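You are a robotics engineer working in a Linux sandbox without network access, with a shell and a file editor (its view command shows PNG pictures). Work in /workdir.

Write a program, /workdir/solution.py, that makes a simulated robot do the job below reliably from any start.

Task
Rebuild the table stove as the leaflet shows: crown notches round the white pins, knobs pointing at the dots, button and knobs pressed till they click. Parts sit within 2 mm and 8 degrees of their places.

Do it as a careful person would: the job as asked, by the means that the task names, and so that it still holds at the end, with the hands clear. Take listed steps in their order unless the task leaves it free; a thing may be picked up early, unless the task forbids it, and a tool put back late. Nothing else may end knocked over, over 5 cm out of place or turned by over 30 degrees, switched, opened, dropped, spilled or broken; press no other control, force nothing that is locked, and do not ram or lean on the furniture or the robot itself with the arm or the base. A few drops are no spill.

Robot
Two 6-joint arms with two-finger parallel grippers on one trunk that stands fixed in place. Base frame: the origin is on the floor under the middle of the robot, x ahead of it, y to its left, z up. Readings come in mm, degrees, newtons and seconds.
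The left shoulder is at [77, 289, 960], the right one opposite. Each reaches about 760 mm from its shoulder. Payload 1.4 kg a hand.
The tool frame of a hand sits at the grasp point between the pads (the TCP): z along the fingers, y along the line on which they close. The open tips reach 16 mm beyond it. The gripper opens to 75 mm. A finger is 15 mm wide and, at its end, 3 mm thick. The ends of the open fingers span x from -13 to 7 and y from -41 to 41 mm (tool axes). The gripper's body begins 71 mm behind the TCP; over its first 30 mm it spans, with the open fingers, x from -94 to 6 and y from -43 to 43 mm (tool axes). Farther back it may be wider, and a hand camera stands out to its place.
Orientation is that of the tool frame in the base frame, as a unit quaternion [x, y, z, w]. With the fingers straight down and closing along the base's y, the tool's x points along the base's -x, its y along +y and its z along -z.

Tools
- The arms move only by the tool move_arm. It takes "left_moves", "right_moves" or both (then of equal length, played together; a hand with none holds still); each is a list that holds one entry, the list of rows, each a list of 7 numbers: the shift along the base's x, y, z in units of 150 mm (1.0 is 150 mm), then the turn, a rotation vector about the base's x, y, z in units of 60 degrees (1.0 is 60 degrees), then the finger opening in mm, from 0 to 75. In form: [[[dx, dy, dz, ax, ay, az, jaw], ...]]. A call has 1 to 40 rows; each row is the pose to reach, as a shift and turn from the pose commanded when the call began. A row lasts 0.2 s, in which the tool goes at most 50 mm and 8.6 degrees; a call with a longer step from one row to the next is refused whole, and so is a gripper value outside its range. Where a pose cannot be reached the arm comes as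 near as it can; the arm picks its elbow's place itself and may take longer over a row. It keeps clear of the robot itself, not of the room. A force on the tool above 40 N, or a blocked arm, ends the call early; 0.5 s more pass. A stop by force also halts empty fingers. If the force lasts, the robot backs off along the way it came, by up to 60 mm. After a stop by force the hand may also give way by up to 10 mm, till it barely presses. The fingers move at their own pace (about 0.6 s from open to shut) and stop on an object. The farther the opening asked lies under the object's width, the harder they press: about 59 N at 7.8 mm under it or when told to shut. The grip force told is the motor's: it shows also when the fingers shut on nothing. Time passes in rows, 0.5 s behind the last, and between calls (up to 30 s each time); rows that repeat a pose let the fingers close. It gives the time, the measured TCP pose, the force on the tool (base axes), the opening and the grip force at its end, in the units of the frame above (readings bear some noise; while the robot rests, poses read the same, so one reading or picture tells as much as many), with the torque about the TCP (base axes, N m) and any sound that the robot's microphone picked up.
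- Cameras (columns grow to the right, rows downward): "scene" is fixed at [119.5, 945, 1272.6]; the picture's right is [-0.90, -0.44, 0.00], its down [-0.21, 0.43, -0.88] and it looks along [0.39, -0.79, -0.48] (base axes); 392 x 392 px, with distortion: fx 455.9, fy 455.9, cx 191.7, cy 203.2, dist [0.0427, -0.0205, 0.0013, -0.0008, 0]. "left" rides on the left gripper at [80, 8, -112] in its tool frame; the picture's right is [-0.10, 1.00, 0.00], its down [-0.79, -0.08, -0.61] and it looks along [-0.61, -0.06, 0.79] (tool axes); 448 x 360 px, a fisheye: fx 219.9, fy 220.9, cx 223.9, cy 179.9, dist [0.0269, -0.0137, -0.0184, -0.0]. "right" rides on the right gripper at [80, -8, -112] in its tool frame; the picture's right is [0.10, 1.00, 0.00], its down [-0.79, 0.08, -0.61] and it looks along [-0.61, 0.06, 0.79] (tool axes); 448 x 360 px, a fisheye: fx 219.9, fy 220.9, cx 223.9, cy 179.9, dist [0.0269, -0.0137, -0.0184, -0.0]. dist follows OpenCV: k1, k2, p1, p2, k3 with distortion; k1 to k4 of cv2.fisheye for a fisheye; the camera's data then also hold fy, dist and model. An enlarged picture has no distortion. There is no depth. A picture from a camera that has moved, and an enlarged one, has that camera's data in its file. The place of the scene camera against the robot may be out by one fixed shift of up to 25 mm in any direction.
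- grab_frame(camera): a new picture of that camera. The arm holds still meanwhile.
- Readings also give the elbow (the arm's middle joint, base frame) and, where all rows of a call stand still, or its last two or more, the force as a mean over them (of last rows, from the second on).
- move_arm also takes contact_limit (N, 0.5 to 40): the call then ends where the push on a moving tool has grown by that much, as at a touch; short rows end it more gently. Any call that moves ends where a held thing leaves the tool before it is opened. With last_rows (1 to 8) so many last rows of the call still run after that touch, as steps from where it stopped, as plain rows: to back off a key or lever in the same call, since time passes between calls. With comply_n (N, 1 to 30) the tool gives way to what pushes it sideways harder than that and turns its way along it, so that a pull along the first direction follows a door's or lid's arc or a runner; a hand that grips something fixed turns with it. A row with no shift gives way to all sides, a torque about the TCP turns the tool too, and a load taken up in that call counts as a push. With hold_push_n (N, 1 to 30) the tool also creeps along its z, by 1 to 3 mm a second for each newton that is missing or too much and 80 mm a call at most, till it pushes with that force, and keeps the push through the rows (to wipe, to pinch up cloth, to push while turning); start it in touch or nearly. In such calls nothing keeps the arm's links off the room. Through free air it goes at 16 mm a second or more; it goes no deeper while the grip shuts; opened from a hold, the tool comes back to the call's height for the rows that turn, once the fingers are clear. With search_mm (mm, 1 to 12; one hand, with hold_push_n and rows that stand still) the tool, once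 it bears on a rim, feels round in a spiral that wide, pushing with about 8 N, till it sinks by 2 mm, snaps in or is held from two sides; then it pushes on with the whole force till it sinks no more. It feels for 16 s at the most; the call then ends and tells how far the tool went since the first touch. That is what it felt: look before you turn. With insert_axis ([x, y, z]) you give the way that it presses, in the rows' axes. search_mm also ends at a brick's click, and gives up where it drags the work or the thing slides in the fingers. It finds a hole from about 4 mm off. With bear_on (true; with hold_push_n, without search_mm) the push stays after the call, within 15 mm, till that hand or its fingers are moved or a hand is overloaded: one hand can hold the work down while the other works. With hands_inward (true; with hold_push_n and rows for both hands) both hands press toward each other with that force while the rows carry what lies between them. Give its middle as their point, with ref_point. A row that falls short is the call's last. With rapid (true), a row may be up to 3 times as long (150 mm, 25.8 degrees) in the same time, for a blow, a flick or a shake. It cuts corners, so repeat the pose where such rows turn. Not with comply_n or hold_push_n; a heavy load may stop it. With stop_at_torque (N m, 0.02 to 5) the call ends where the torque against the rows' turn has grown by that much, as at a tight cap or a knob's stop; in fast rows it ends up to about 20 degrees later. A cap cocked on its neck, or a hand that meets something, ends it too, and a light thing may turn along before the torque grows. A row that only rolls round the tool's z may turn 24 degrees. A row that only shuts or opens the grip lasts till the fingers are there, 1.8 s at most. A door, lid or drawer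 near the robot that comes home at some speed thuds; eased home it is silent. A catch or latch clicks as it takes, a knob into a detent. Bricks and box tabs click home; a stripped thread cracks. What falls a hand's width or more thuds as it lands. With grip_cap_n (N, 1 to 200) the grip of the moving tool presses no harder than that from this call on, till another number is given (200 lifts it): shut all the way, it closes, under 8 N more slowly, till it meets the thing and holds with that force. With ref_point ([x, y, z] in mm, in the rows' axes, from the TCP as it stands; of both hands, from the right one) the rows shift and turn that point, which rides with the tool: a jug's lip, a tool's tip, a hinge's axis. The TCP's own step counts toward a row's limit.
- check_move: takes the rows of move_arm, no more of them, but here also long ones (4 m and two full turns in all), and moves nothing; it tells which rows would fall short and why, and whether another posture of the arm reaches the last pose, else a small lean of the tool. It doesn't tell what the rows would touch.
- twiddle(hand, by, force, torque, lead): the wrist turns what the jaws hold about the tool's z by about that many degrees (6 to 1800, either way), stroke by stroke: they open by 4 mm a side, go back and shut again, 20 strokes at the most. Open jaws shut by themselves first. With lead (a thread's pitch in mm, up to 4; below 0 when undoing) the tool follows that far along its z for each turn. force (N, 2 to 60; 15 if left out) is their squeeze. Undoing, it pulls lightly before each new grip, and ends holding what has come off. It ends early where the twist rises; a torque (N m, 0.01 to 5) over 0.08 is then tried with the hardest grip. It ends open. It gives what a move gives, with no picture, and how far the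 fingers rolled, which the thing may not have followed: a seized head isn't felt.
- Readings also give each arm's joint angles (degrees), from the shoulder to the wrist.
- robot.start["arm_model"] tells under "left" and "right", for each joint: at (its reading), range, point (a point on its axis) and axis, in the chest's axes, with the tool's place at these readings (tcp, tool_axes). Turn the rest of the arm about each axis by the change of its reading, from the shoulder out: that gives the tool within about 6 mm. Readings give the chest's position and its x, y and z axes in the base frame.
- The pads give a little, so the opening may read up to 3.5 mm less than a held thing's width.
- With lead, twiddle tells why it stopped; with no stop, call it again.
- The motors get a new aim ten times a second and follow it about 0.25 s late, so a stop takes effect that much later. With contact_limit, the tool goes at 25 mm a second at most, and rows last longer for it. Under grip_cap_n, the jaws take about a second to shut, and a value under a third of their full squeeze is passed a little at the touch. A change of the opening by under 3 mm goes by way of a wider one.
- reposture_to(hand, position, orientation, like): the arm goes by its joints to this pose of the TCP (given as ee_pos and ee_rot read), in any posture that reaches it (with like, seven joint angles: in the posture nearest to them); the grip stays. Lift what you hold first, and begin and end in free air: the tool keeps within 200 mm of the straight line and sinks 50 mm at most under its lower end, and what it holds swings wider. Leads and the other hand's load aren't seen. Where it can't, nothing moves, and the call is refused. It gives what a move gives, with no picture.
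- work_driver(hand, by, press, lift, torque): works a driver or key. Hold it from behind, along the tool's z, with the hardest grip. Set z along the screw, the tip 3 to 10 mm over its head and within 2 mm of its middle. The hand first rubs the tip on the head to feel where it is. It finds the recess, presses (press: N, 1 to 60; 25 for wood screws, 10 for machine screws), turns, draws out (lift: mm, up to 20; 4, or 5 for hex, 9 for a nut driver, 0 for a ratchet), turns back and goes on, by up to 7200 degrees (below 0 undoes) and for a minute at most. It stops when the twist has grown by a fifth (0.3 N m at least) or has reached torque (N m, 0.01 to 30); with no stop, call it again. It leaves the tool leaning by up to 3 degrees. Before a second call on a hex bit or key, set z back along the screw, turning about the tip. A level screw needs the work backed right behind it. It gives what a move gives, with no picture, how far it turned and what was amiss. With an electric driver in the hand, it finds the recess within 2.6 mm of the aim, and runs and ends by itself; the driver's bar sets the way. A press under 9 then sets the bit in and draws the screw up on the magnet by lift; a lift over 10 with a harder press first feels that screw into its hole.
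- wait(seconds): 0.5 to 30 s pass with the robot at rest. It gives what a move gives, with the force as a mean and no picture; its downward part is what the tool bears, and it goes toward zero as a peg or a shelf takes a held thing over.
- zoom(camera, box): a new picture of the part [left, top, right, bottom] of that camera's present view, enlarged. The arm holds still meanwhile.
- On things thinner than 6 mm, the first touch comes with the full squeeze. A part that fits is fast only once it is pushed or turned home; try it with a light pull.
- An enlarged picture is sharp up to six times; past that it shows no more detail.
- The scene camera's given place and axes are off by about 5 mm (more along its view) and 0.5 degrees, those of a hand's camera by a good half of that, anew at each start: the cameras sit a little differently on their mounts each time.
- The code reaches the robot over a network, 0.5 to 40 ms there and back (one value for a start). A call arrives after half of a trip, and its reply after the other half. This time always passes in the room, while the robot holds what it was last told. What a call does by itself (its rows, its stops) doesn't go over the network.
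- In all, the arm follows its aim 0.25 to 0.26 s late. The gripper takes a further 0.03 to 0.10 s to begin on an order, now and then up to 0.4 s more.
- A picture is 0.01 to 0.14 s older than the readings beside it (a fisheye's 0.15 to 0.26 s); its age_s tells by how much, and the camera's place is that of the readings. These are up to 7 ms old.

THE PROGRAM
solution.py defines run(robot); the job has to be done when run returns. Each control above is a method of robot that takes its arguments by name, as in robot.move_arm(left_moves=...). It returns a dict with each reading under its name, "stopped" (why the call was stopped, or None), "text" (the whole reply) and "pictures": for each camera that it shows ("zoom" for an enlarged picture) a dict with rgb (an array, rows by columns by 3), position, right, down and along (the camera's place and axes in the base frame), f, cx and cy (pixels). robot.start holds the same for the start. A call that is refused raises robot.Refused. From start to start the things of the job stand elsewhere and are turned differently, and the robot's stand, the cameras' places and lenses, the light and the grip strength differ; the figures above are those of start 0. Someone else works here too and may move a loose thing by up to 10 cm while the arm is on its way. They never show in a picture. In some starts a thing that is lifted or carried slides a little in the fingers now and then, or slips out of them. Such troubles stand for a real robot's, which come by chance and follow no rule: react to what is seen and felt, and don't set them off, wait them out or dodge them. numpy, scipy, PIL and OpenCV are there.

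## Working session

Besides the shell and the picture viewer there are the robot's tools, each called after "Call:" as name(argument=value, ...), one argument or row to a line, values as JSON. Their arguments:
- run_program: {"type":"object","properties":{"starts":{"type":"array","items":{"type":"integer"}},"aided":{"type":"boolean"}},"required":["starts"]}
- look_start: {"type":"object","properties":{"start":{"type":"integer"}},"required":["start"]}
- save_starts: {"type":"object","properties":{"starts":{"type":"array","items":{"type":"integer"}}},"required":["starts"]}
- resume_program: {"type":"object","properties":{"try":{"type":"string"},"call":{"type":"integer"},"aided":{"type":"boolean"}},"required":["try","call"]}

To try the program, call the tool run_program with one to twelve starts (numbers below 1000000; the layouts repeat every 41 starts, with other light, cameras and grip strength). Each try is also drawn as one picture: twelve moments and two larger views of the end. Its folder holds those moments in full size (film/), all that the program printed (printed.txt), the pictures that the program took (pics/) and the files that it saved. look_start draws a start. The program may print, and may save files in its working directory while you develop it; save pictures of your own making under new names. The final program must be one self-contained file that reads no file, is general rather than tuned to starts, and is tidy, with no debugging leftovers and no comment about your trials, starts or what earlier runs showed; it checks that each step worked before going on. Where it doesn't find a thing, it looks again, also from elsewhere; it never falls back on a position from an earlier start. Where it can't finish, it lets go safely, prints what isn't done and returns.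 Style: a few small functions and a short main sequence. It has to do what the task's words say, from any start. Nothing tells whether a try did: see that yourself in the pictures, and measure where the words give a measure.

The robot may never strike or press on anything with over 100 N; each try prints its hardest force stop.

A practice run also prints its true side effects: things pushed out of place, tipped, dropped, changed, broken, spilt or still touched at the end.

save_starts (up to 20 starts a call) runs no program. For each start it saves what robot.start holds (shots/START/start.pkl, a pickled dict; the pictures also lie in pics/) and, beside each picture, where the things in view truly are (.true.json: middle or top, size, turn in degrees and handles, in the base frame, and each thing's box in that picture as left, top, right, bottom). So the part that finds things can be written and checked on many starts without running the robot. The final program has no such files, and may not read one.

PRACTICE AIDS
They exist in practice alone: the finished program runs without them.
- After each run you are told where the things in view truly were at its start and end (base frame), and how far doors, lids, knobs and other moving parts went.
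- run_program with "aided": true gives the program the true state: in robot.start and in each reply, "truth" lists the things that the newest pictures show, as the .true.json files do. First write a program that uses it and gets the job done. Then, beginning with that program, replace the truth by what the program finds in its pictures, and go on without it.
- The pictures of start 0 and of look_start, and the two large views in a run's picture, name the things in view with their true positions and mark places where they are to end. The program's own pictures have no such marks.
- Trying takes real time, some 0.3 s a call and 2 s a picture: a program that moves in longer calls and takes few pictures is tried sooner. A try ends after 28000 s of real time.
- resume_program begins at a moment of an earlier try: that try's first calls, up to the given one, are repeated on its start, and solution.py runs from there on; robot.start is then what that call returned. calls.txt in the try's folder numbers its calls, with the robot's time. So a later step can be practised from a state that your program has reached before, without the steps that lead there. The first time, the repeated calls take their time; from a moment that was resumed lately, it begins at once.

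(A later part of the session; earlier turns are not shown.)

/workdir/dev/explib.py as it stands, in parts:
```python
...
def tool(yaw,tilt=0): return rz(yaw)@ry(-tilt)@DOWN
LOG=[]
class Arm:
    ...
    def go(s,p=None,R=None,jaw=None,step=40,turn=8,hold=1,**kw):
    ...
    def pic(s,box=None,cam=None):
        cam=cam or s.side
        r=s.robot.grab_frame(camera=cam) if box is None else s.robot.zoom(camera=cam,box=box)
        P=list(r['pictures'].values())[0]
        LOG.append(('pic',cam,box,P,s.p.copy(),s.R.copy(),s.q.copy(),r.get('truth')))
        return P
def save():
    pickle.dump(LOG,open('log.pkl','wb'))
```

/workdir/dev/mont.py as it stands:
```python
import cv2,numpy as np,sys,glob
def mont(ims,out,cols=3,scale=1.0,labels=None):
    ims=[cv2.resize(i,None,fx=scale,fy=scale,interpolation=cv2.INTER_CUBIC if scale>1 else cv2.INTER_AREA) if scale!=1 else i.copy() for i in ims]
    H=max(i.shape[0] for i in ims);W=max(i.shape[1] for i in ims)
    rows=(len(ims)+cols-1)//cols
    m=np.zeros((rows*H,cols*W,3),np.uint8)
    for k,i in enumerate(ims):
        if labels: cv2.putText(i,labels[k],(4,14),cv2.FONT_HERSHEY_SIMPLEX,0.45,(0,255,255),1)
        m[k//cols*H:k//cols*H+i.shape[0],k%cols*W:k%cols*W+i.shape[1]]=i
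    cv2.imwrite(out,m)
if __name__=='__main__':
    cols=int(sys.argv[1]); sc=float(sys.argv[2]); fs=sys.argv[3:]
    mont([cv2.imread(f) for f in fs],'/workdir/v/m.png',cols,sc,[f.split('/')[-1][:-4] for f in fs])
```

View /workdir/v/m.png

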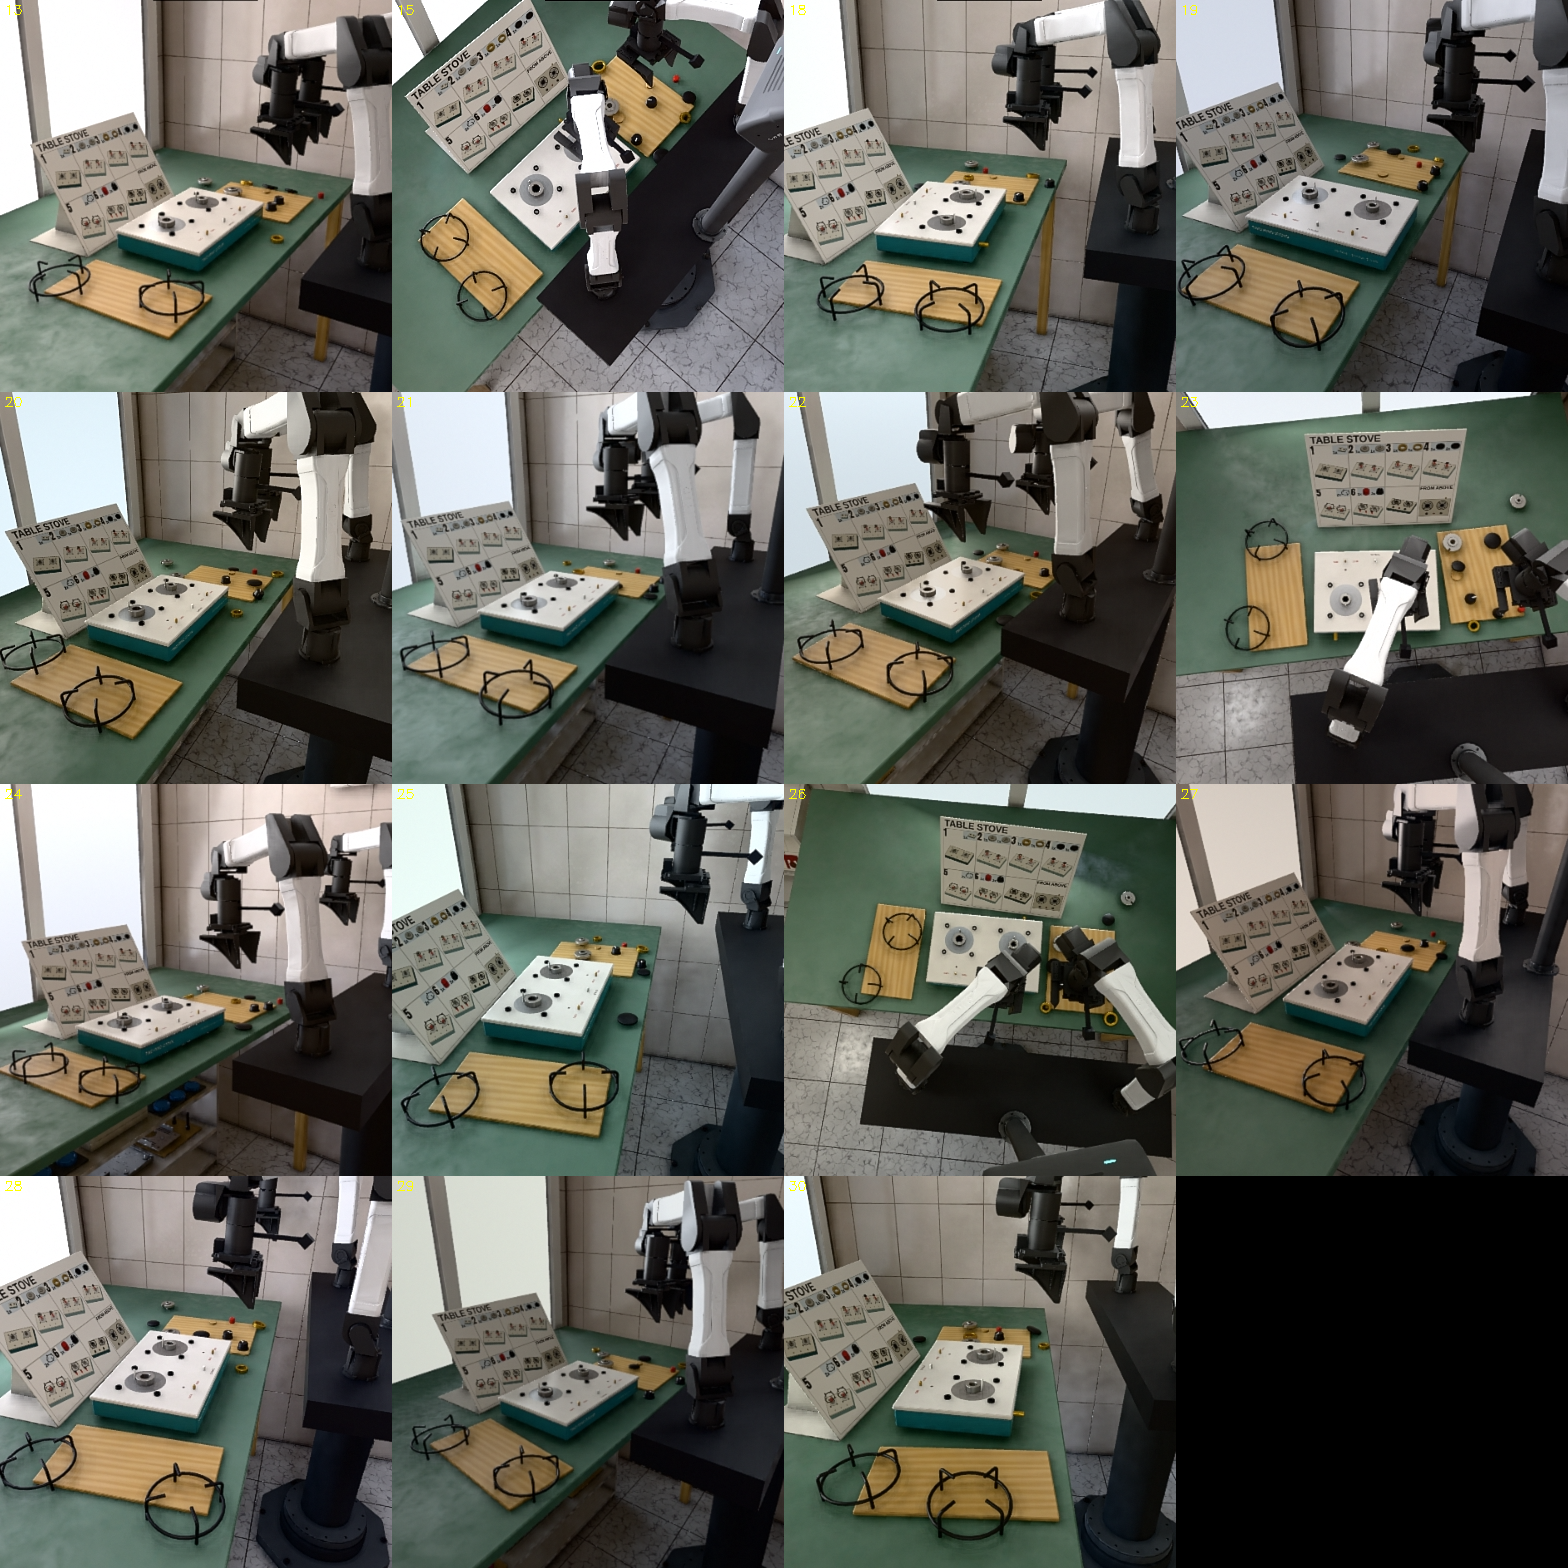

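```bash
cd /workdir; python3 - <<'EOF'
import pickle,numpy as np
from scipy.spatial.transform import Rotation as Rot
np.set_printoptions(precision=2,suppress=True,linewidth=200)
for s in range(31):
    d=pickle.load(open(f'shots/{s}/start.pkl','rb'))
    o=f'{s:2d}'
    for h in ['left']:
        P=d['pictures'][h]; R=Rot.from_quat(d[h+'_ee_rot']).as_matrix()
        o+=f" {np.round(R.T@(P['position']-d[h+'_ee_pos']))} {R.T@P['along']} f{P['f']} {P['rgb'].shape[:2]} {P.get('model')} "
    P=d['pictures']['right']; R=Rot.from_quat(d['right_ee_rot']).as_matrix()
    o+=f"R{np.round(R.T@(P['position']-d['right_ee_pos']))} f{P['f']}"
    P=d['pictures']['scene']
    o+=f" | {np.round(P['position'])} f{P['f']} {P['rgb'].shape[:2]} {np.round(d['left_ee_pos'])}"
    print(o)
EOF
```

```text
 0 [  79.    7. -112.] [-0.61 -0.06  0.79] f219.9 (360, 448) fisheye R[  80.   -9. -112.] f219.9 | [ 120.  945. 1273.] f455.9 (392, 392) [317. 104. 988.]
 1 [  80.    8. -112.] [-0.61 -0.06  0.79] f219.9 (360, 448) fisheye R[  79.   -7. -112.] f219.9 | [ -62.  979. 1254.] f391.8 (392, 392) [310. 128. 988.]
 2 [  79.    8. -112.] [-0.61 -0.06  0.79] f219.9 (360, 448) fisheye R[  79.   -8. -111.] f219.9 | [  27. 1346. 1414.] f526.2 (392, 392) [ 252.  108. 1026.]
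 3 [  81.    7. -112.] [-0.61 -0.06  0.79] f219.9 (360, 448) fisheye R[  81.   -7. -112.] f219.9 | [  72.  272. 1854.] f372.8 (392, 392) [268.  52. 988.]
 4 [  80.    9. -112.] [-0.61 -0.06  0.79] f219.9 (360, 448) fisheye R[  79.   -7. -112.] f219.9 | [ -68.  806. 1295.] f331.0 (392, 392) [261.  82. 988.]
 5 [  80.    7. -112.] [-0.61 -0.06  0.79] f219.9 (360, 448) fisheye R[  82.   -8. -112.] f219.9 | [  21. 1080. 1230.] f427.6 (392, 392) [ 318.  284. 1014.]
 6 [  80.    7. -112.] [-0.61 -0.06  0.79] f219.9 (360, 448) fisheye R[  82.   -8. -112.] f219.9 | [  98.  917. 1346.] f411.4 (392, 392) [271.  37. 988.]
 7 [  81.    8. -112.] [-0.61 -0.06  0.79] f219.9 (360, 448) fisheye R[  80.   -6. -112.] f219.9 | [ 100.  992. 1313.] f420.2 (392, 392) [290. 165. 988.]
 8 [  80.    9. -112.] [-0.61 -0.06  0.79] f219.9 (360, 448) fisheye R[  79.   -7. -112.] f219.9 | [ -90.  454. 2173.] f532.1 (392, 392) [315. 111. 988.]
 9 [  79.    8. -112.] [-0.61 -0.06  0.79] f219.9 (360, 448) fisheye R[  79.   -8. -111.] f219.9 | [ 237. 1031. 1185.] f463.9 (392, 392) [271.  42. 988.]
10 [  80.    9. -112.] [-0.61 -0.06  0.79] f219.9 (360, 448) fisheye R[  79.   -7. -112.] f219.9 | [  57. 1015. 1102.] f382.1 (392, 392) [295. 159. 988.]
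11 [  79.    7. -112.] [-0.61 -0.06  0.79] f219.9 (360, 448) fisheye R[  80.   -9. -112.] f219.9 | [  65.  255. 1850.] f387.1 (392, 392) [324. 225. 988.]
12 [  79.    7. -112.] [-0.61 -0.06  0.79] f219.9 (360, 448) fisheye R[  81.   -9. -112.] f219.9 | [  10. 1040. 1125.] f382.2 (392, 392) [262.  80. 988.]
13 [  80.    9. -112.] [-0.61 -0.06  0.79] f219.9 (360, 448) fisheye R[  78.   -7. -112.] f219.9 | [-117. 1281. 1349.] f534.3 (392, 392) [314. 111. 988.]
14 [  79.    8. -112.] [-0.61 -0.06  0.79] f219.9 (360, 448) fisheye R[  79.   -8. -112.] f219.9 | [-434. 1499. 1628.] f534.3 (392, 392) [ 290.  167. 1016.]
15 [  79.    8. -112.] [-0.61 -0.06  0.79] f219.9 (360, 448) fisheye R[  80.   -9. -112.] f219.9 | [ -40.  496. 2204.] f534.3 (392, 392) [263.  76. 988.]
16 [  79.    8. -112.] [-0.61 -0.06  0.79] f219.9 (360, 448) fisheye R[  79.   -9. -112.] f219.9 | [   1.  912. 1215.] f369.9 (392, 392) [301. 142. 988.]
17 [  81.    8. -112.] [-0.61 -0.06  0.79] f219.9 (360, 448) fisheye R[  80.   -6. -112.] f219.9 | [-108. 1242. 1367.] f503.2 (392, 392) [267.  62. 988.]
18 [  80.    8. -112.] [-0.61 -0.06  0.79] f219.9 (360, 448) fisheye R[  79.   -8. -112.] f219.9 | [ 116. 1398. 1341.] f534.3 (392, 392) [301. 144. 989.]
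19 [  80.    9. -112.] [-0.61 -0.06  0.79] f219.9 (360, 448) fisheye R[  79.   -8. -112.] f219.9 | [ 136.  899. 1302.] f381.3 (392, 392) [263.  73. 989.]
20 [  80.    9. -112.] [-0.61 -0.06  0.79] f219.9 (360, 448) fisheye R[  79.   -8. -112.] f219.9 | [ -11.  920. 1234.] f367.5 (392, 392) [261.  85. 988.]
21 [  81.    7. -112.] [-0.61 -0.06  0.79] f219.9 (360, 448) fisheye R[  81.   -7. -112.] f219.9 | [ -65.  908. 1182.] f392.5 (392, 392) [273.  29. 988.]
22 [  81.    8. -112.] [-0.61 -0.06  0.79] f219.9 (360, 448) fisheye R[  81.   -6. -112.] f219.9 | [-150.  963. 1250.] f376.1 (392, 392) [325. 292. 988.]
23 [  80.    8. -112.] [-0.61 -0.06  0.79] f219.9 (360, 448) fisheye R[  79.   -7. -112.] f219.9 | [ 168.  228. 1932.] f400.9 (392, 392) [306. 133. 989.]
24 [  80.    9. -112.] [-0.61 -0.06  0.79] f219.9 (360, 448) fisheye R[  79.   -8. -112.] f219.9 | [-294. 1165. 1232.] f483.2 (392, 392) [295. 157. 988.]
25 [  80.    9. -112.] [-0.61 -0.06  0.79] f219.9 (360, 448) fisheye R[  79.   -7. -112.] f219.9 | [ 295.  959. 1296.] f381.5 (392, 392) [ 258.   91. 1019.]
26 [  79.    7. -112.] [-0.61 -0.06  0.79] f219.9 (360, 448) fisheye R[  80.   -9. -112.] f219.9 | [ 148.  127. 1954.] f365.9 (392, 392) [260.  84. 988.]
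27 [  81.    8. -112.] [-0.61 -0.06  0.79] f219.9 (360, 448) fisheye R[  80.   -7. -112.] f219.9 | [ -11.  939. 1325.] f350.9 (392, 392) [ 254.  101. 1015.]
28 [  80.    8. -112.] [-0.61 -0.06  0.79] f219.9 (360, 448) fisheye R[  79.   -8. -112.] f219.9 | [ 211. 1105. 1288.] f401.4 (392, 392) [297. 260. 989.]
29 [  81.    8. -112.] [-0.61 -0.06  0.79] f219.9 (360, 448) fisheye R[  80.   -7. -112.] f219.9 | [-133.  983. 1239.] f365.0 (392, 392) [ 259.   86. 1016.]
30 [  80.    9. -112.] [-0.61 -0.06  0.79] f219.9 (360, 448) fisheye R[  79.   -7. -112.] f219.9 | [ 392. 1091. 1235.] f414.8 (392, 392) [332. 212. 989.]
```

```bash
cd /workdir; cat > dev/e2.py <<'EOF'
def zoomat(A,cam,P0,pt,half):
    d=np.array(pt)-P0['position']; z=d@P0['along']
    u=P0['cx']+P0['f']*(d@P0['right'])/z; v=P0['cy']+P0['f']*(d@P0['down'])/z
    u=float(np.clip(u,half,392-half)); v=float(np.clip(v,half,392-half))
    return A.pic([u-half,v-half,u+half,v+half],cam)
def run(robot):
    L=Arm(robot,'left'); R=Arm(robot,'right')
    T={t['name']:t for t in robot.start['truth']}
    c=np.array(T['table stove']['centre']); S=robot.start['pictures']['scene']
    LOG.append(('start',{k:v for k,v in robot.start.items()}))
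    L.go([220,480,1000],tool(45)); R.go([220,-480,1000],tool(-45))
    zoomat(L,'scene',S,c,80)
    for dy in (-110,0,110):
        for dx in (-60,60):
            zoomat(L,'scene',S,c+[dx,dy,15],32)
    for t in robot.start['truth']:
        if 'support' in t['name'] and 'board' not in t['name']: zoomat(L,'scene',S,t['centre'],32)
    rng=np.random.default_rng(1)
    for A,home in ((L,[220,480,1000]),(R,[220,-480,1000])):
        b=np.array([60,300 if A is L else -300])
        for i in range(22):
            for k in range(200):
                p=c+[rng.uniform(-90,60),rng.uniform(-120,120),rng.uniform(110,190)]
                r=np.linalg.norm(p[:2]-b); ph=np.degrees(np.arctan2(*(p[:2]-b)[::-1]))
                tilt=rng.uniform(0,35); dy=rng.uniform(-70,70)
                if r<470+3.3*tilt*np.cos(np.radians(dy)): break
            A.go(p,tool(ph+dy,tilt),hold=2); A.pic()
        A.go(home,tool(45 if A is L else -45))
    save()
EOF
cat dev/explib.py dev/e2.py > solution.py
```

```text
(no output)
```

Call:
run_program(
  starts=[26],
  aided=true,
)

```text
start 26: the program ran to its end; ended at 111 s after 101 calls; force stops 0; side effects: none; picture: runs/006_start26/film.png
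truly, at the start (base frame, mm): table stove middle [485.0, 130.0, 784.0], turned -90.0 degrees; large burner crown middle [535.0, -122.0, 761.0], turned 0.0 degrees; large flame ring middle [301.0, -296.0, 750.0], turned -164.0 degrees; large stove cap middle [457.0, -103.0, 760.0], turned -167.0 degrees; stove pan support middle [526.0, 416.0, 775.0], turned 104.0 degrees; small burner crown middle [723.0, -340.0, 753.0], turned 130.0 degrees; small flame ring middle [317.0, -85.0, 751.0], turned -17.0 degrees; small stove cap middle [643.0, -280.0, 746.0], turned 91.0 degrees; stove pan support middle [332.0, 525.0, 771.0], turned 45.0 degrees; stove knob middle [395.0, -124.0, 758.0], turned -175.0 degrees; stove knob middle [372.0, -299.0, 758.0], turned -77.0 degrees; spark button middle [336.0, -354.0, 748.0], turned -61.0 degrees; burner board middle [460.0, -195.0, 747.0], turned -90.0 degrees
truly, at the end (base frame, mm): table stove middle [485.0, 130.0, 784.0], turned -90.0 degrees; large burner crown middle [535.0, -122.0, 761.0], turned 0.0 degrees; large flame ring middle [301.0, -296.0, 750.0], turned -164.0 degrees; large stove cap middle [457.0, -103.0, 760.0], turned -167.0 degrees; stove pan support middle [526.0, 416.0, 775.0], turned 104.0 degrees; small burner crown middle [723.0, -340.0, 753.0], turned 130.0 degrees; small flame ring middle [317.0, -85.0, 751.0], turned -17.0 degrees; small stove cap middle [643.0, -280.0, 746.0], turned 91.0 degrees; stove pan support middle [332.0, 525.0, 771.0], turned 45.0 degrees; stove knob middle [395.0, -124.0, 758.0], turned -175.0 degrees; stove knob middle [372.0, -299.0, 758.0], turned -77.0 degrees; spark button middle [336.0, -354.0, 748.0], turned -61.0 degrees; support board middle [463.0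, 440.0, 744.0], turned -92.0 degrees; burner board middle [460.0, -195.0, 747.0], turned -90.0 degrees
4  16.14 907.44] err [-3.64 -2.84 -6.94] [-0.32 -0.93 -2.38] F [3.2 3.8 0.4] q [ 42.2  48.9   0.   53.3  65.4 114.3  61.7] gap 74.8 stop None
right cmd [406.17  26.58 901.19] err [-3.57 -2.58 -6.39] [ 0.57 -0.77 -2.46] F [-0.1 -0.3 -0.7] q [43.5 28.5  0.  90.8 30.6 90.2  0. ] gap 74.8 stop None
right cmd [430.49  18.42 955.62] err [-2.89 -2.62 -6.62] [ 0.18 -1.03 -2.07] F [-0.4 -1.   0.4] q [ 45.4  31.5   0.   73.9  48.8 113.3  39.7] gap 74.8 stop None
right cmd [419.4   93.43 900.62] err [-2.   -2.23 -6.72] [ 0.48 -1.33 -2.86] F [-1.8 -3.1 -0.6] q [48.8 50.5  0.  52.2 54.8 99.1 20.6] gap 74.8 stop None
right cmd [418.76  57.9  916.84] err [-5.16 -2.2  -7.04] [ 1.02 -0.56 -2.47] F [-3.  -2.7 -1.6] q [ 43.4  46.5   0.   55.2  62.   74.4 -44. ] gap 74.8 stop None
right cmd [450.76  38.08 935.96] err [-4.06 -2.58 -5.36] [ 1.06 -0.67 -2.71] F [-4.4 -2.9 -1.8] q [ 37.2  46.6   0.   51.1  64.4  66.8 -52.2] gap 74.8 stop None
right cmd [400.39  20.77 963.48] err [ 8.71  9.53 -4.48] [ 2.85 -4.01 -2.09] F [-1.5 -1.6 -2.2] q [43.2 45.9  0.  44.5 74.3 96.1 26.8] gap 74.8 stop None
right cmd [453.08  50.33 900.  ] err [-3.78 -1.43 -6.1 ] [ 0.84  0.01 -2.61] F [-2.7 -0.7 -0.5] q [ 37.6  47.3   0.   59.   53.6  65.4 -48.6] gap 74.8 stop None
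right cmd [441.13  93.38 909.24] err [-4.93 -2.88 -5.34] [ 0.83  0.29 -2.22] F [-1.6 -1.2 -0.5] q [ 41.7  47.8   0.   57.   49.3  66.4 -38.9] gap 74.8 stop None
right cmd [496.19  25.   960.99] err [-4.89 -2.8  -5.59] [ 0.9  -0.06 -2.54] F [-3.5 -2.4 -1.4] q [ 32.   49.7   0.   41.7  64.3  64.2 -43.9] gap 74.8 stop None
right cmd [396.47 123.54 941.13] err [-5.67 -5.74 -6.03] [ 0.28 -0.23 -2.2 ] F [2.7 4.2 0.9] q [51.8 41.   0.  61.8 45.8 91.1  1.8] gap 74.8 stop None
right cmd [401.27  35.96 935.5 ] err [23.73 25.24 -3.7 ] [ 6.35 -7.51 -1.86] F [-4.7 -5.2 -4.5] q [43.9 53.2  0.  37.9 71.6 95.4 30.8] gap 74.8 stop None
right cmd [412.84  61.84 924.97] err [-6.74 -4.54 -8.07] [-0.22 -0.19 -2.48] F [2.9 2.  0.1] q [ 48.6  34.8   0.   75.6  42.1 104.5  25. ] gap 74.8 stop None
right cmd [432.74  61.36 968.57] err [-2.64 -0.66 -5.07] [ 1.02 -1.51 -2.45] F [-3.8 -3.2 -2.6] q [44.8 49.1  0.  38.8 68.9 94.4 10.1] gap 74.8 stop None
right cmd [402.9  159.3  944.28] err [-3.8  -3.4  -6.68] [ 0.87 -0.07 -2.47] F [2.2 2.  1. ] q [ 51.9  47.4   0.   51.8  45.8  82.2 -10.5] gap 74.8 stop None
right cmd [ 220. -480. 1000.] err [-4.6 -2.9 -8.5] [-1.43 -0.15 -1.16] F [-0.6  0.6 -0.2] q [-48.6   1.5   0.  100.3  77.   90.8  -2.4] gap 74.8 stop None
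```

```bash
cd /workdir; ls runs; ls runs/*26/pics | head -30
```

```text
002_start1
003_start11
004_start8
006_start26
000_left.json
000_left.png
000_right.json
000_right.png
000_scene.json
000_scene.png
004_zoom.json
004_zoom.png
005_zoom.json
005_zoom.png
006_zoom.json
006_zoom.png
007_zoom.json
007_zoom.png
008_zoom.json
008_zoom.png
009_zoom.json
009_zoom.png
010_zoom.json
010_zoom.png
011_zoom.json
011_zoom.png
012_zoom.json
012_zoom.png
014_left.json
014_left.png
017_left.json
017_left.png
019_left.json
019_left.png
```

```bash
cd /workdir; cut -c1-170 runs/006_start26/printed.txt | head -34; python3 - <<'EOF'
import pickle
L=pickle.load(open('runs/006_start26/log.pkl','rb'))
seen=set()
for e in L:
    if e[0]=='move':
        for l in e[4]['text'].split('\n'):
            k=l.split(':')[0]
            if k not in seen or not (k.startswith('left') or k.startswith('right') or k.startswith('c')):
                seen.add(k); print(l)
print(e[4].keys())
EOF
python3 dev/mont.py 3 1.3 $(ls runs/006_start26/pics/*zoom.png)
```

```text
left cmd [ 220.  480. 1000.] err [-0.2 -0.4 -0.2] [ 0.15 -0.06  0.03] F [-1.6 -0.4 -0.9] q [-47.8   2.6   0.   97.4  79.8  90.1  -2.8] gap 75.2 stop None
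right cmd [ 220. -480. 1000.] err [ 0.6 -0.2 -2.2] [-0.34 -0.23  0.48] F [-1.3  0.5 -1.3] q [-47.7   2.5   0.   97.9  79.2  90.1  -3.2] gap 74.8 stop None
left cmd [471.77 238.11 905.53] err [0.63 0.69 0.37] [0.09 0.06 0.07] F [ 0.2 -0.1  0.5] q [  4.7  16.2   0.  106.1  28.3  74.1 -25.9] gap 75.2 stop None
left cmd [458.5  208.65 926.74] err [-0.7  -0.35  0.86] [-0.39 -0.13  0.18] F [-0.6 -0.3 -0.8] q [ 11.1  27.3   0.   81.5  63.5  71.9 -66.6] gap 75.2 stop None
left cmd [508.03 139.15 920.38] err [-0.13  0.05  0.62] [-0.04  0.18 -0.22] F [-1.7  0.7 -0.8] q [ 17.4  32.5   0.   77.2  46.1  76.5 -27.1] gap 75.2 stop None
left cmd [463.02  42.17 926.25] err [15.68 -9.87  0.15] [-2.78 -3.81 -0.01] F [-4.1  2.3 -1.9] q [ 33.9  60.2   0.   25.1  83.9  86.  -31.7] gap 75.2 stop None
left cmd [507.55  77.3  932.82] err [-0.05 -0.4  -0.62] [-0.32  0.14 -0.15] F [-1.8  1.6 -0.8] q [ 32.6  46.3   0.   51.9  69.1 121.8  67.2] gap 75.2 stop None
left cmd [503.72 139.89 916.15] err [0.28 1.01 0.15] [0.13 0.19 0.41] F [ 1.6 -0.5  1.1] q [16.8 53.6  0.  40.2 83.8 95.1 62.9] gap 75.2 stop None
left cmd [472.41  37.81 943.88] err [-0.01 -0.01 -1.38] [0.09 0.17 0.19] F [ 1.1 -1.1  0.5] q [33.7 34.5  0.  69.3 50.3 97.9 15.5] gap 75.2 stop None
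left cmd [491.2  214.63 941.44] err [0.7  0.67 0.16] [ 0.02  0.05 -0.13] F [-1.6  0.3 -1.8] q [ 9.5 40.9  0.  56.7 76.  96.5 45.4] gap 75.2 stop None
left cmd [471.42 132.61 954.24] err [ 1.68 -0.11  0.36] [ 0.18 -0.28  0.15] F [-2.8  1.  -1.4] q [19.7 48.1  0.  41.5 86.4 93.8 42.2] gap 75.2 stop None
left cmd [497.49 198.9  909.33] err [-0.09 -0.9  -0.43] [ 0.28 -0.08  0.51] F [ 1.6  0.4 -0.3] q [  9.6  28.9   0.   85.2  45.7  70.3 -42.7] gap 75.2 stop None
left cmd [407.23 215.25 962.9 ] err [ 0.67 -0.15 -0.3 ] [-0.26  0.09 -0.08] F [1.  0.4 0.4] q [ 13.    0.7   0.  110.4  38.3  87.3  -4. ] gap 75.2 stop None
left cmd [436.11  11.7  945.66] err [ 1.19  1.   -0.66] [-0.06  0.27  0.12] F [ 0.4 -1.2  0.5] q [ 40.1  37.6   0.   62.6  63.1 108.7  46.8] gap 75.2 stop None
left cmd [437.28  61.65 945.15] err [0.62 0.75 0.15] [-0.17  0.17 -0.22] F [ 1.9 -1.9  0.7] q [ 36.9  33.3   0.   69.4  66.6 116.   66.7] gap 75.2 stop None
left cmd [417.58 125.73 965.58] err [ 1.32 -0.13  0.22] [ 0.3  -0.16  0.29] F [-1.5  1.3 -0.8] q [26.  24.3  0.  77.5 63.8 93.6 12.4] gap 75.2 stop None
left cmd [398.67 171.63 967.53] err [ 1.43 -0.43 -0.83] [ 0.21  0.38 -0.02] F [ 1.  -1.1  0.5] q [ 26.5  11.    0.   95.9  57.8 114.6  56.2] gap 75.2 stop None
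left cmd [404.41 208.12 907.16] err [-0.71  0.18 -0.86] [ 0.18 -0.03  0.09] F [ 1.2 -0.9  0.4] q [ 15.4  17.8   0.   99.9  50.5  84.7 -24.6] gap 75.2 stop None
left cmd [458.18  35.42 944.65] err [-0.88  1.08 -0.35] [0.   0.33 0.1 ] F [ 3.1 -3.8  0.8] q [33.2 49.8  0.  40.5 78.5 96.7 30.6] gap 75.2 stop None
left cmd [493.08 113.49 963.39] err [-0.88 -0.69 -0.79] [0.02 0.1  0.06] F [ 1.2 -0.3  0.7] q [ 25.3  39.2   0.   55.5  69.6 105.6  43.3] gap 75.2 stop None
left cmd [446.27 140.48 909.7 ] err [-0.07  0.82 -1.7 ] [0.11 0.05 0.22] F [ 1.9 -0.2  0. ] q [ 17.   17.1   0.  104.4  31.   68.  -35.7] gap 75.2 stop None
left cmd [433.53  27.57 914.62] err [-0.23 -0.27  0.68] [-0.05 -0.08 -0.34] F [-0.6  1.2 -0.1] q [ 38.3  29.9   0.   82.4  43.9 102.9  26.9] gap 75.2 stop None
left cmd [414.3  100.3  927.67] err [ 0.9   0.   -1.07] [ 0.1  -0.13  0.29] F [ 1.5 -0.6  0.8] q [29.  18.7  0.  95.4 42.7 87.6 -5.8] gap 75.2 stop None
left cmd [482.98 211.52 952.12] err [-0.48  0.78  0.78] [0.05 0.07 0.04] F [ 4.1 -2.1  1. ] q [11.8 34.7  0.  64.5 68.2 88.4 -7. ] gap 75.2 stop None
left cmd [ 220.  480. 1000.] err [ 0.5 -2.2 -2. ] [ 0.04 -0.11  0.03] F [0.  0.5 0. ] q [-47.5   2.4   0.   98.   79.4  89.9  -2.4] gap 75.2 stop None
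right cmd [470.57  14.01 933.49] err [-0.27  1.99  1.31] [ 0.67 -0.21 -0.1 ] F [-1.8 -2.   0.6] q [ 40.9  37.1   0.   68.7  44.3 107.7  29.1] gap 74.8 stop None
right cmd [486.74  18.13 908.94] err [-0.34 -0.53 -0.24] [-0.12  0.09 -0.16] F [-3.8 -1.5 -0.7] q [36.2 51.2  0.  47.8 57.9 86.  -9.5] gap 74.8 stop None
right cmd [434.65  79.2  901.82] err [1.25 1.2  1.68] [-0.06 -0.16 -0.44] F [-1.   0.  -0.1] q [ 44.1  49.7   0.   52.   54.   80.8 -20. ] gap 74.8 stop None
right cmd [404.28  32.32 971.05] err [ 0.12 -0.92 -0.05] [-0.05  0.01  0.12] F [-1.8 -1.4 -1.2] q [ 45.6  33.4   0.   64.3  58.  100.5  21.9] gap 74.8 stop None
right cmd [414.83 102.82 921.14] err [-0.63  1.28  1.56] [ 0.12  0.08 -0.23] F [-0.1 -0.3  0. ] q [49.8 43.7  0.  59.7 46.7 96.3 11.2] gap 74.8 stop None
right cmd [419.56  15.73 899.25] err [-1.96  0.57 -0.15] [-0.04  0.2  -0.21] F [1.6 0.6 0.2] q [ 38.9  28.1   0.   91.3  29.1  77.6 -19. ] gap 74.8 stop None
right cmd [459.15  39.41 971.27] err [35.35 28.79 10.93] [ 8.96 -9.96 -2.42] F [-2.7 -2.  -2.3] q [ 38.1  59.    0.   18.9  71.5  72.1 -43.5] gap 74.8 stop None
right cmd [458.24  16.14 907.44] err [-3.64 -2.84 -6.94] [-0.32 -0.93 -2.38] F [3.2 3.8 0.4] q [ 42.2  48.9   0.   53.3  65.4 114.3  61.7] gap 74.8 stop None
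right cmd [406.17  26.58 901.19] err [-3.57 -2.58 -6.39] [ 0.57 -0.77 -2.46] F [-0.1 -0.3 -0.7] q [43.5 28.5  0.  90.8 30.6 90.2  0. ] gap 74.8 stop None
clock: 2.8
left_ee_pos: [219.8, 479.6, 999.8]
left_ee_rot: [-0.383, 0.924, 0.001, 0.001]
left_contact_force: [-1.6, -0.4, -0.9]
left_wrist_torque: [-0.03, 0.03, -0.04]
left_finger_gap: 75.2
left_finger_force: 0.1
left_joint angles: [-47.8, 2.6, 0.0, 97.4, 79.8, 90.1, -2.8]
left_elbow: [79.2, 325.6, 1224.0]
right_ee_pos: [280.1, -71.6, 1024.1]
right_ee_rot: [0.0, 0.998, 0.039, 0.046]
right_contact_force: [0.7, -0.5, 0.5]
right_wrist_torque: [-0.01, -0.01, 0.02]
right_finger_gap: 74.8
right_finger_force: 0.0
right_joint angles: [40.9, 11.4, 0.0, 81.4, 80.3, 90.1, 40.8]
right_elbow: [115.8, -250.0, 1217.9]
left joints allow a turn about the tool's z of: [120.0, -130.0]
chest position: [0.0, -0.0, 960.1]
chest axes: [[1.0, 0.0, 0.0], [0.0, 1.0, 0.0], [0.0, 0.0, 1.0]]
right joints allow a turn about the tool's z of: [130.0, -120.0]
left_mean force: [-0.25, -0.2, 0.0]
right_mean force: [-0.82, 0.43, -0.44]
right hand out of reach, approached as far as the arm can: row 4 (row 4: the arm can't take that pose from this posture; short by 8.0 mm and 3.0 degrees)
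dict_keys(['stopped', 'text', 'clock', 'left_ee_pos', 'left_ee_rot', 'left_contact_force', 'left_wrist_torque', 'left_finger_gap', 'left_finger_force', 'left_joint angles', 'left_elbow', 'right_ee_pos', 'right_ee_rot', 'right_contact_force', 'right_wrist_torque', 'right_finger_gap', 'right_finger_force', 'right_joint angles', 'right_elbow', "right joints allow a turn about the tool's z of", 'chest position', 'chest axes', 'truth'])
```

View /workdir/v/m.png

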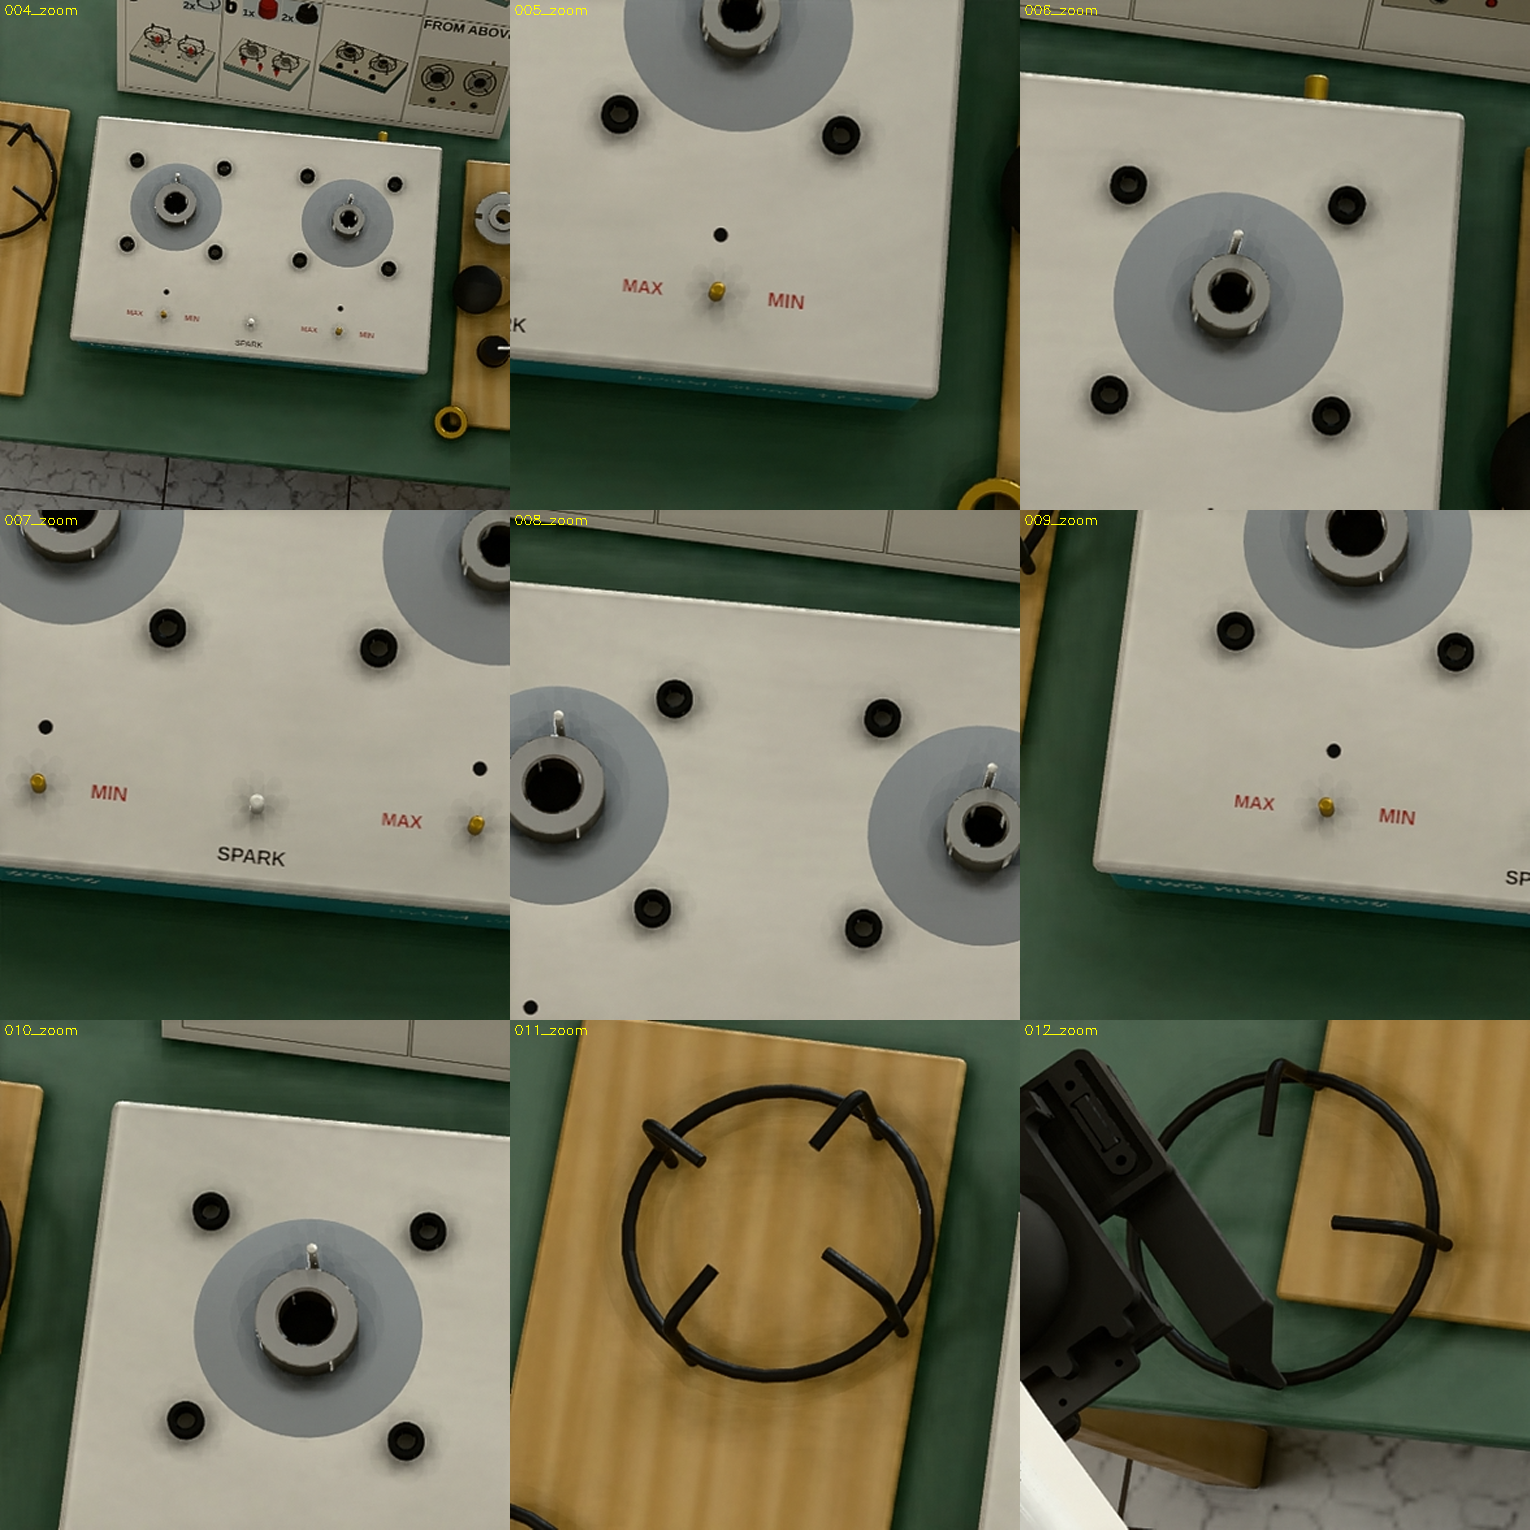

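```bash
cd /workdir; cat > dev/geo.py <<'EOF'
import numpy as np, cv2, pickle
from scipy.spatial.transform import Rotation as Rot
from scipy.optimize import least_squares
np.set_printoptions(precision=2, suppress=True, linewidth=170)
def rz(a): return Rot.from_euler('z',a,degrees=True).as_matrix()
def ry(a): return Rot.from_euler('y',a,degrees=True).as_matrix()
def rx(a): return Rot.from_euler('x',a,degrees=True).as_matrix()
def rv(v): return Rot.from_rotvec(np.array(v,float),degrees=True).as_matrix()
def tov(R): return Rot.from_matrix(R).as_rotvec(degrees=True)
def T(R=np.eye(3),p=(0,0,0)):
    M=np.eye(4); M[:3,:3]=R; M[:3,3]=p; return M
def ap(M,X): return np.asarray(X,float)@M[:3,:3].T+M[:3,3]
inv=np.linalg.inv
def ortho(R):
    u,_,v=np.linalg.svd(R); return u@v
class Cam:
    def __init__(s,P):
        s.rgb=P['rgb']; s.T=T(ortho(np.array([P['right'],P['down'],P['along']]).T),P['position'])
        s.f=np.array([P['f'],P.get('fy',P['f'])]); s.c=np.array([P['cx'],P['cy']]); s.model=P.get('model'); s.k=np.array(P.get('dist',[0]*5),float)
    def proj(s,X):
        X=np.asarray(X,float); k=s.k
        if s.model=='fisheye':
            r=np.maximum(np.hypot(X[...,0],X[...,1]),1e-9); t=np.arctan2(r,X[...,2]); t2=t*t
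            xy=X[...,:2]*(t*(1+t2*(k[0]+t2*(k[1]+t2*(k[2]+t2*k[3]))))/r)[...,None]
        else:
            xy=X[...,:2]/np.maximum(X[...,2:],1e-6)
            if s.model:
                x,y=xy[...,0],xy[...,1]; r2=x*x+y*y; g=1+r2*(k[0]+r2*(k[1]+r2*k[4]))
                xy=np.stack([x*g+2*k[2]*x*y+k[3]*(r2+2*x*x),y*g+k[2]*(r2+2*y*y)+2*k[3]*x*y],-1)
        return xy*s.f+s.c
    def ray(s,uv):
        m=(np.asarray(uv,float)-s.c)/s.f; k=s.k
        if s.model=='fisheye':
            d=np.maximum(np.linalg.norm(m,axis=-1),1e-9); t=d.copy()
            for _ in range(12):
                t2=t*t; t=d/(1+t2*(k[0]+t2*(k[1]+t2*(k[2]+t2*k[3]))))
            return np.concatenate([m*(np.sin(t)/d)[...,None],np.cos(t)[...,None]],-1)
        xy=m.copy()
        for _ in range(6 if s.model else 0):
            xy=xy+m-(s.proj(np.concatenate([xy,np.ones_like(xy[...,:1])],-1))-s.c)/s.f
        v=np.concatenate([xy,np.ones_like(xy[...,:1])],-1); return v/np.linalg.norm(v,axis=-1,keepdims=True)
    def w2p(s,X): return s.proj(ap(inv(s.T),X))
    def p2w(s,uv,z):
        d=s.ray(uv)@s.T[:3,:3].T; return s.T[:3,3]+d*((z-s.T[2,3])/d[...,2])[...,None]
def blobs(g,thr,amin=6,amax=5000):
    n,lab,st,ce=cv2.connectedComponentsWithStats((g<thr).astype(np.uint8))
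    out=[]
    for i in range(1,n):
        if amin<=st[i,4]<=amax:
            m=(lab==i).astype(np.uint8); c=max(cv2.findContours(m,cv2.RETR_EXTERNAL,cv2.CHAIN_APPROX_NONE)[0],key=len); M=cv2.moments(c)
            if M['m00']>0: out.append((M['m10']/M['m00'],M['m01']/M['m00'],M['m00'],st[i,2],st[i,3]))
    return np.array(out)
EOF
python3 - <<'EOF'
import sys; sys.path.insert(0,'dev')
from geo import *
L=pickle.load(open('runs/006_start26/log.pkl','rb'))
pics=[e for e in L if e[0]=='pic']
for e in pics[1:7]:
    C=Cam(e[3]); g=C.rgb.astype(float).max(2)
    B=blobs(g,60,30,1500)
    print([ (np.round(C.p2w(b[:2],797)[:2]-[485,130],1).tolist(),round(2*np.sqrt(b[2]/np.pi)*np.linalg.norm(C.p2w(b[:2],797)-C.T[:3,3])/C.f[0],1)) for b in B])
C=Cam(pics[0][3])
for uv in [(98/1.3,116/1.3),(442/1.3,148/1.3),(428/1.3,372/1.3),(70/1.3,338/1.3)]: print(C.p2w(uv,794)-[485,130,0])
t=0
for e in L:
    if e[0]=='move':
        err=np.array(e[4][e[1]+'_ee_pos'])-e[2]
        print(e[1][0],round(e[4]['clock']-t,1),np.round(err),e[4][e[1]+'_joint angles'],end=' | ') if np.linalg.norm(err)>11 else None; t=e[4]['clock']
EOF
sed -n 10,30p runs/006_start26/calls.txt
```

```text
[([41.3, -92.9], np.float64(15.2)), ([36.7, -76.9], np.float64(2.4)), ([24.0, -90.9], np.float64(14.7)), ([-5.8, -46.3], np.float64(15.2)), ([-6.4, -137.6], np.float64(15.3)), ([-52.7, -91.4], np.float64(4.9)), ([-152.5, -209.2], np.float64(10.5))]
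[([179.2, -193.0], np.float64(2.6)), ([85.5, -47.0], np.float64(15.4)), ([84.9, -138.1], np.float64(15.6)), ([42.6, -92.8], np.float64(16.8)), ([24.1, -91.2], np.float64(15.0)), ([-5.6, -46.2], np.float64(15.1)), ([-6.2, -137.4], np.float64(15.3))]
[([37.8, 86.1], np.float64(14.1)), ([22.2, 83.0], np.float64(18.7)), ([42.4, -91.3], np.float64(14.8)), ([23.8, -88.9], np.float64(14.0)), ([-5.1, 40.8], np.float64(15.1)), ([-5.8, -46.4], np.float64(15.2)), ([-51.4, 86.7], np.float64(5.0)), ([-52.7, -91.4], np.float64(4.9))]
[([86.0, 40.2], np.float64(15.3)), ([85.4, -47.1], np.float64(15.4)), ([67.3, 86.2], np.float64(2.9)), ([43.6, 87.0], np.float64(23.0)), ([22.0, 83.3], np.float64(18.7)), ([42.4, -93.0], np.float64(16.7)), ([24.2, -92.0], np.float64(15.2)), ([-5.2, 40.8], np.float64(15.1)), ([-5.8, -46.3], np.float64(15.1)), ([-51.5, 86.7], np.float64(4.9))]
[([26.6, 219.6], np.float64(13.7)), ([42.6, 87.0], np.float64(21.7)), ([22.2, 83.1], np.float64(18.7)), ([-4.4, 132.2], np.float64(15.1)), ([-5.1, 41.1], np.float64(15.0)), ([-51.3, 86.9], np.float64(4.9))]
[([132.2, 49.8], np.float64(4.6)), ([86.7, 131.4], np.float64(15.4)), ([59.8, 214.9], np.float64(13.3)), ([86.1, 40.3], np.float64(15.3)), ([67.6, 86.1], np.float64(3.0)), ([44.0, 87.0], np.float64(22.9)), ([22.4, 83.1], np.float64(18.8)), ([-4.3, 132.2], np.float64(15.2)), ([-5.0, 41.0], np.float64(15.0))]
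[132.81 177.73 794.  ]
[ 130.04 -185.43  794.  ]
[-109.65 -184.66  794.  ]
[-107.49  179.36  794.  ]
l 1.8 [ 16. -10.   0.] [33.9, 60.2, 0.0, 25.1, 83.9, 86.0, -31.7] | r 1.4 [35. 29. 11.] [38.1, 59.0, 0.0, 18.9, 71.5, 72.1, -43.5] | r 3.0 [ 9. 10. -4.] [43.2, 45.9, 0.0, 44.5, 74.3, 96.1, 26.8] | r 2.2 [24. 25. -4.] [43.9, 53.2, 0.0, 37.9, 71.6, 95.4, 30.8] | r 1.6 [-7. -5. -8.] [48.6, 34.8, 0.0, 75.6, 42.1, 104.5, 25.0] | 10 6.1 s zoom
11 6.1 s zoom
12 9.3 s move_arm
13 9.3 s grab_frame
14 11.5 s move_arm
15 11.5 s grab_frame
16 13.5 s move_arm
17 13.5 s grab_frame
18 15.3 s move_arm
19 15.3 s grab_frame
20 19.1 s move_arm
21 19.1 s grab_frame
22 20.8 s move_arm
23 20.9 s grab_frame
24 23.6 s move_arm
25 23.7 s grab_frame
26 26.0 s move_arm
27 26.1 s grab_frame
28 27.6 s move_arm
29 27.6 s grab_frame
30 30.8 s move_arm
```

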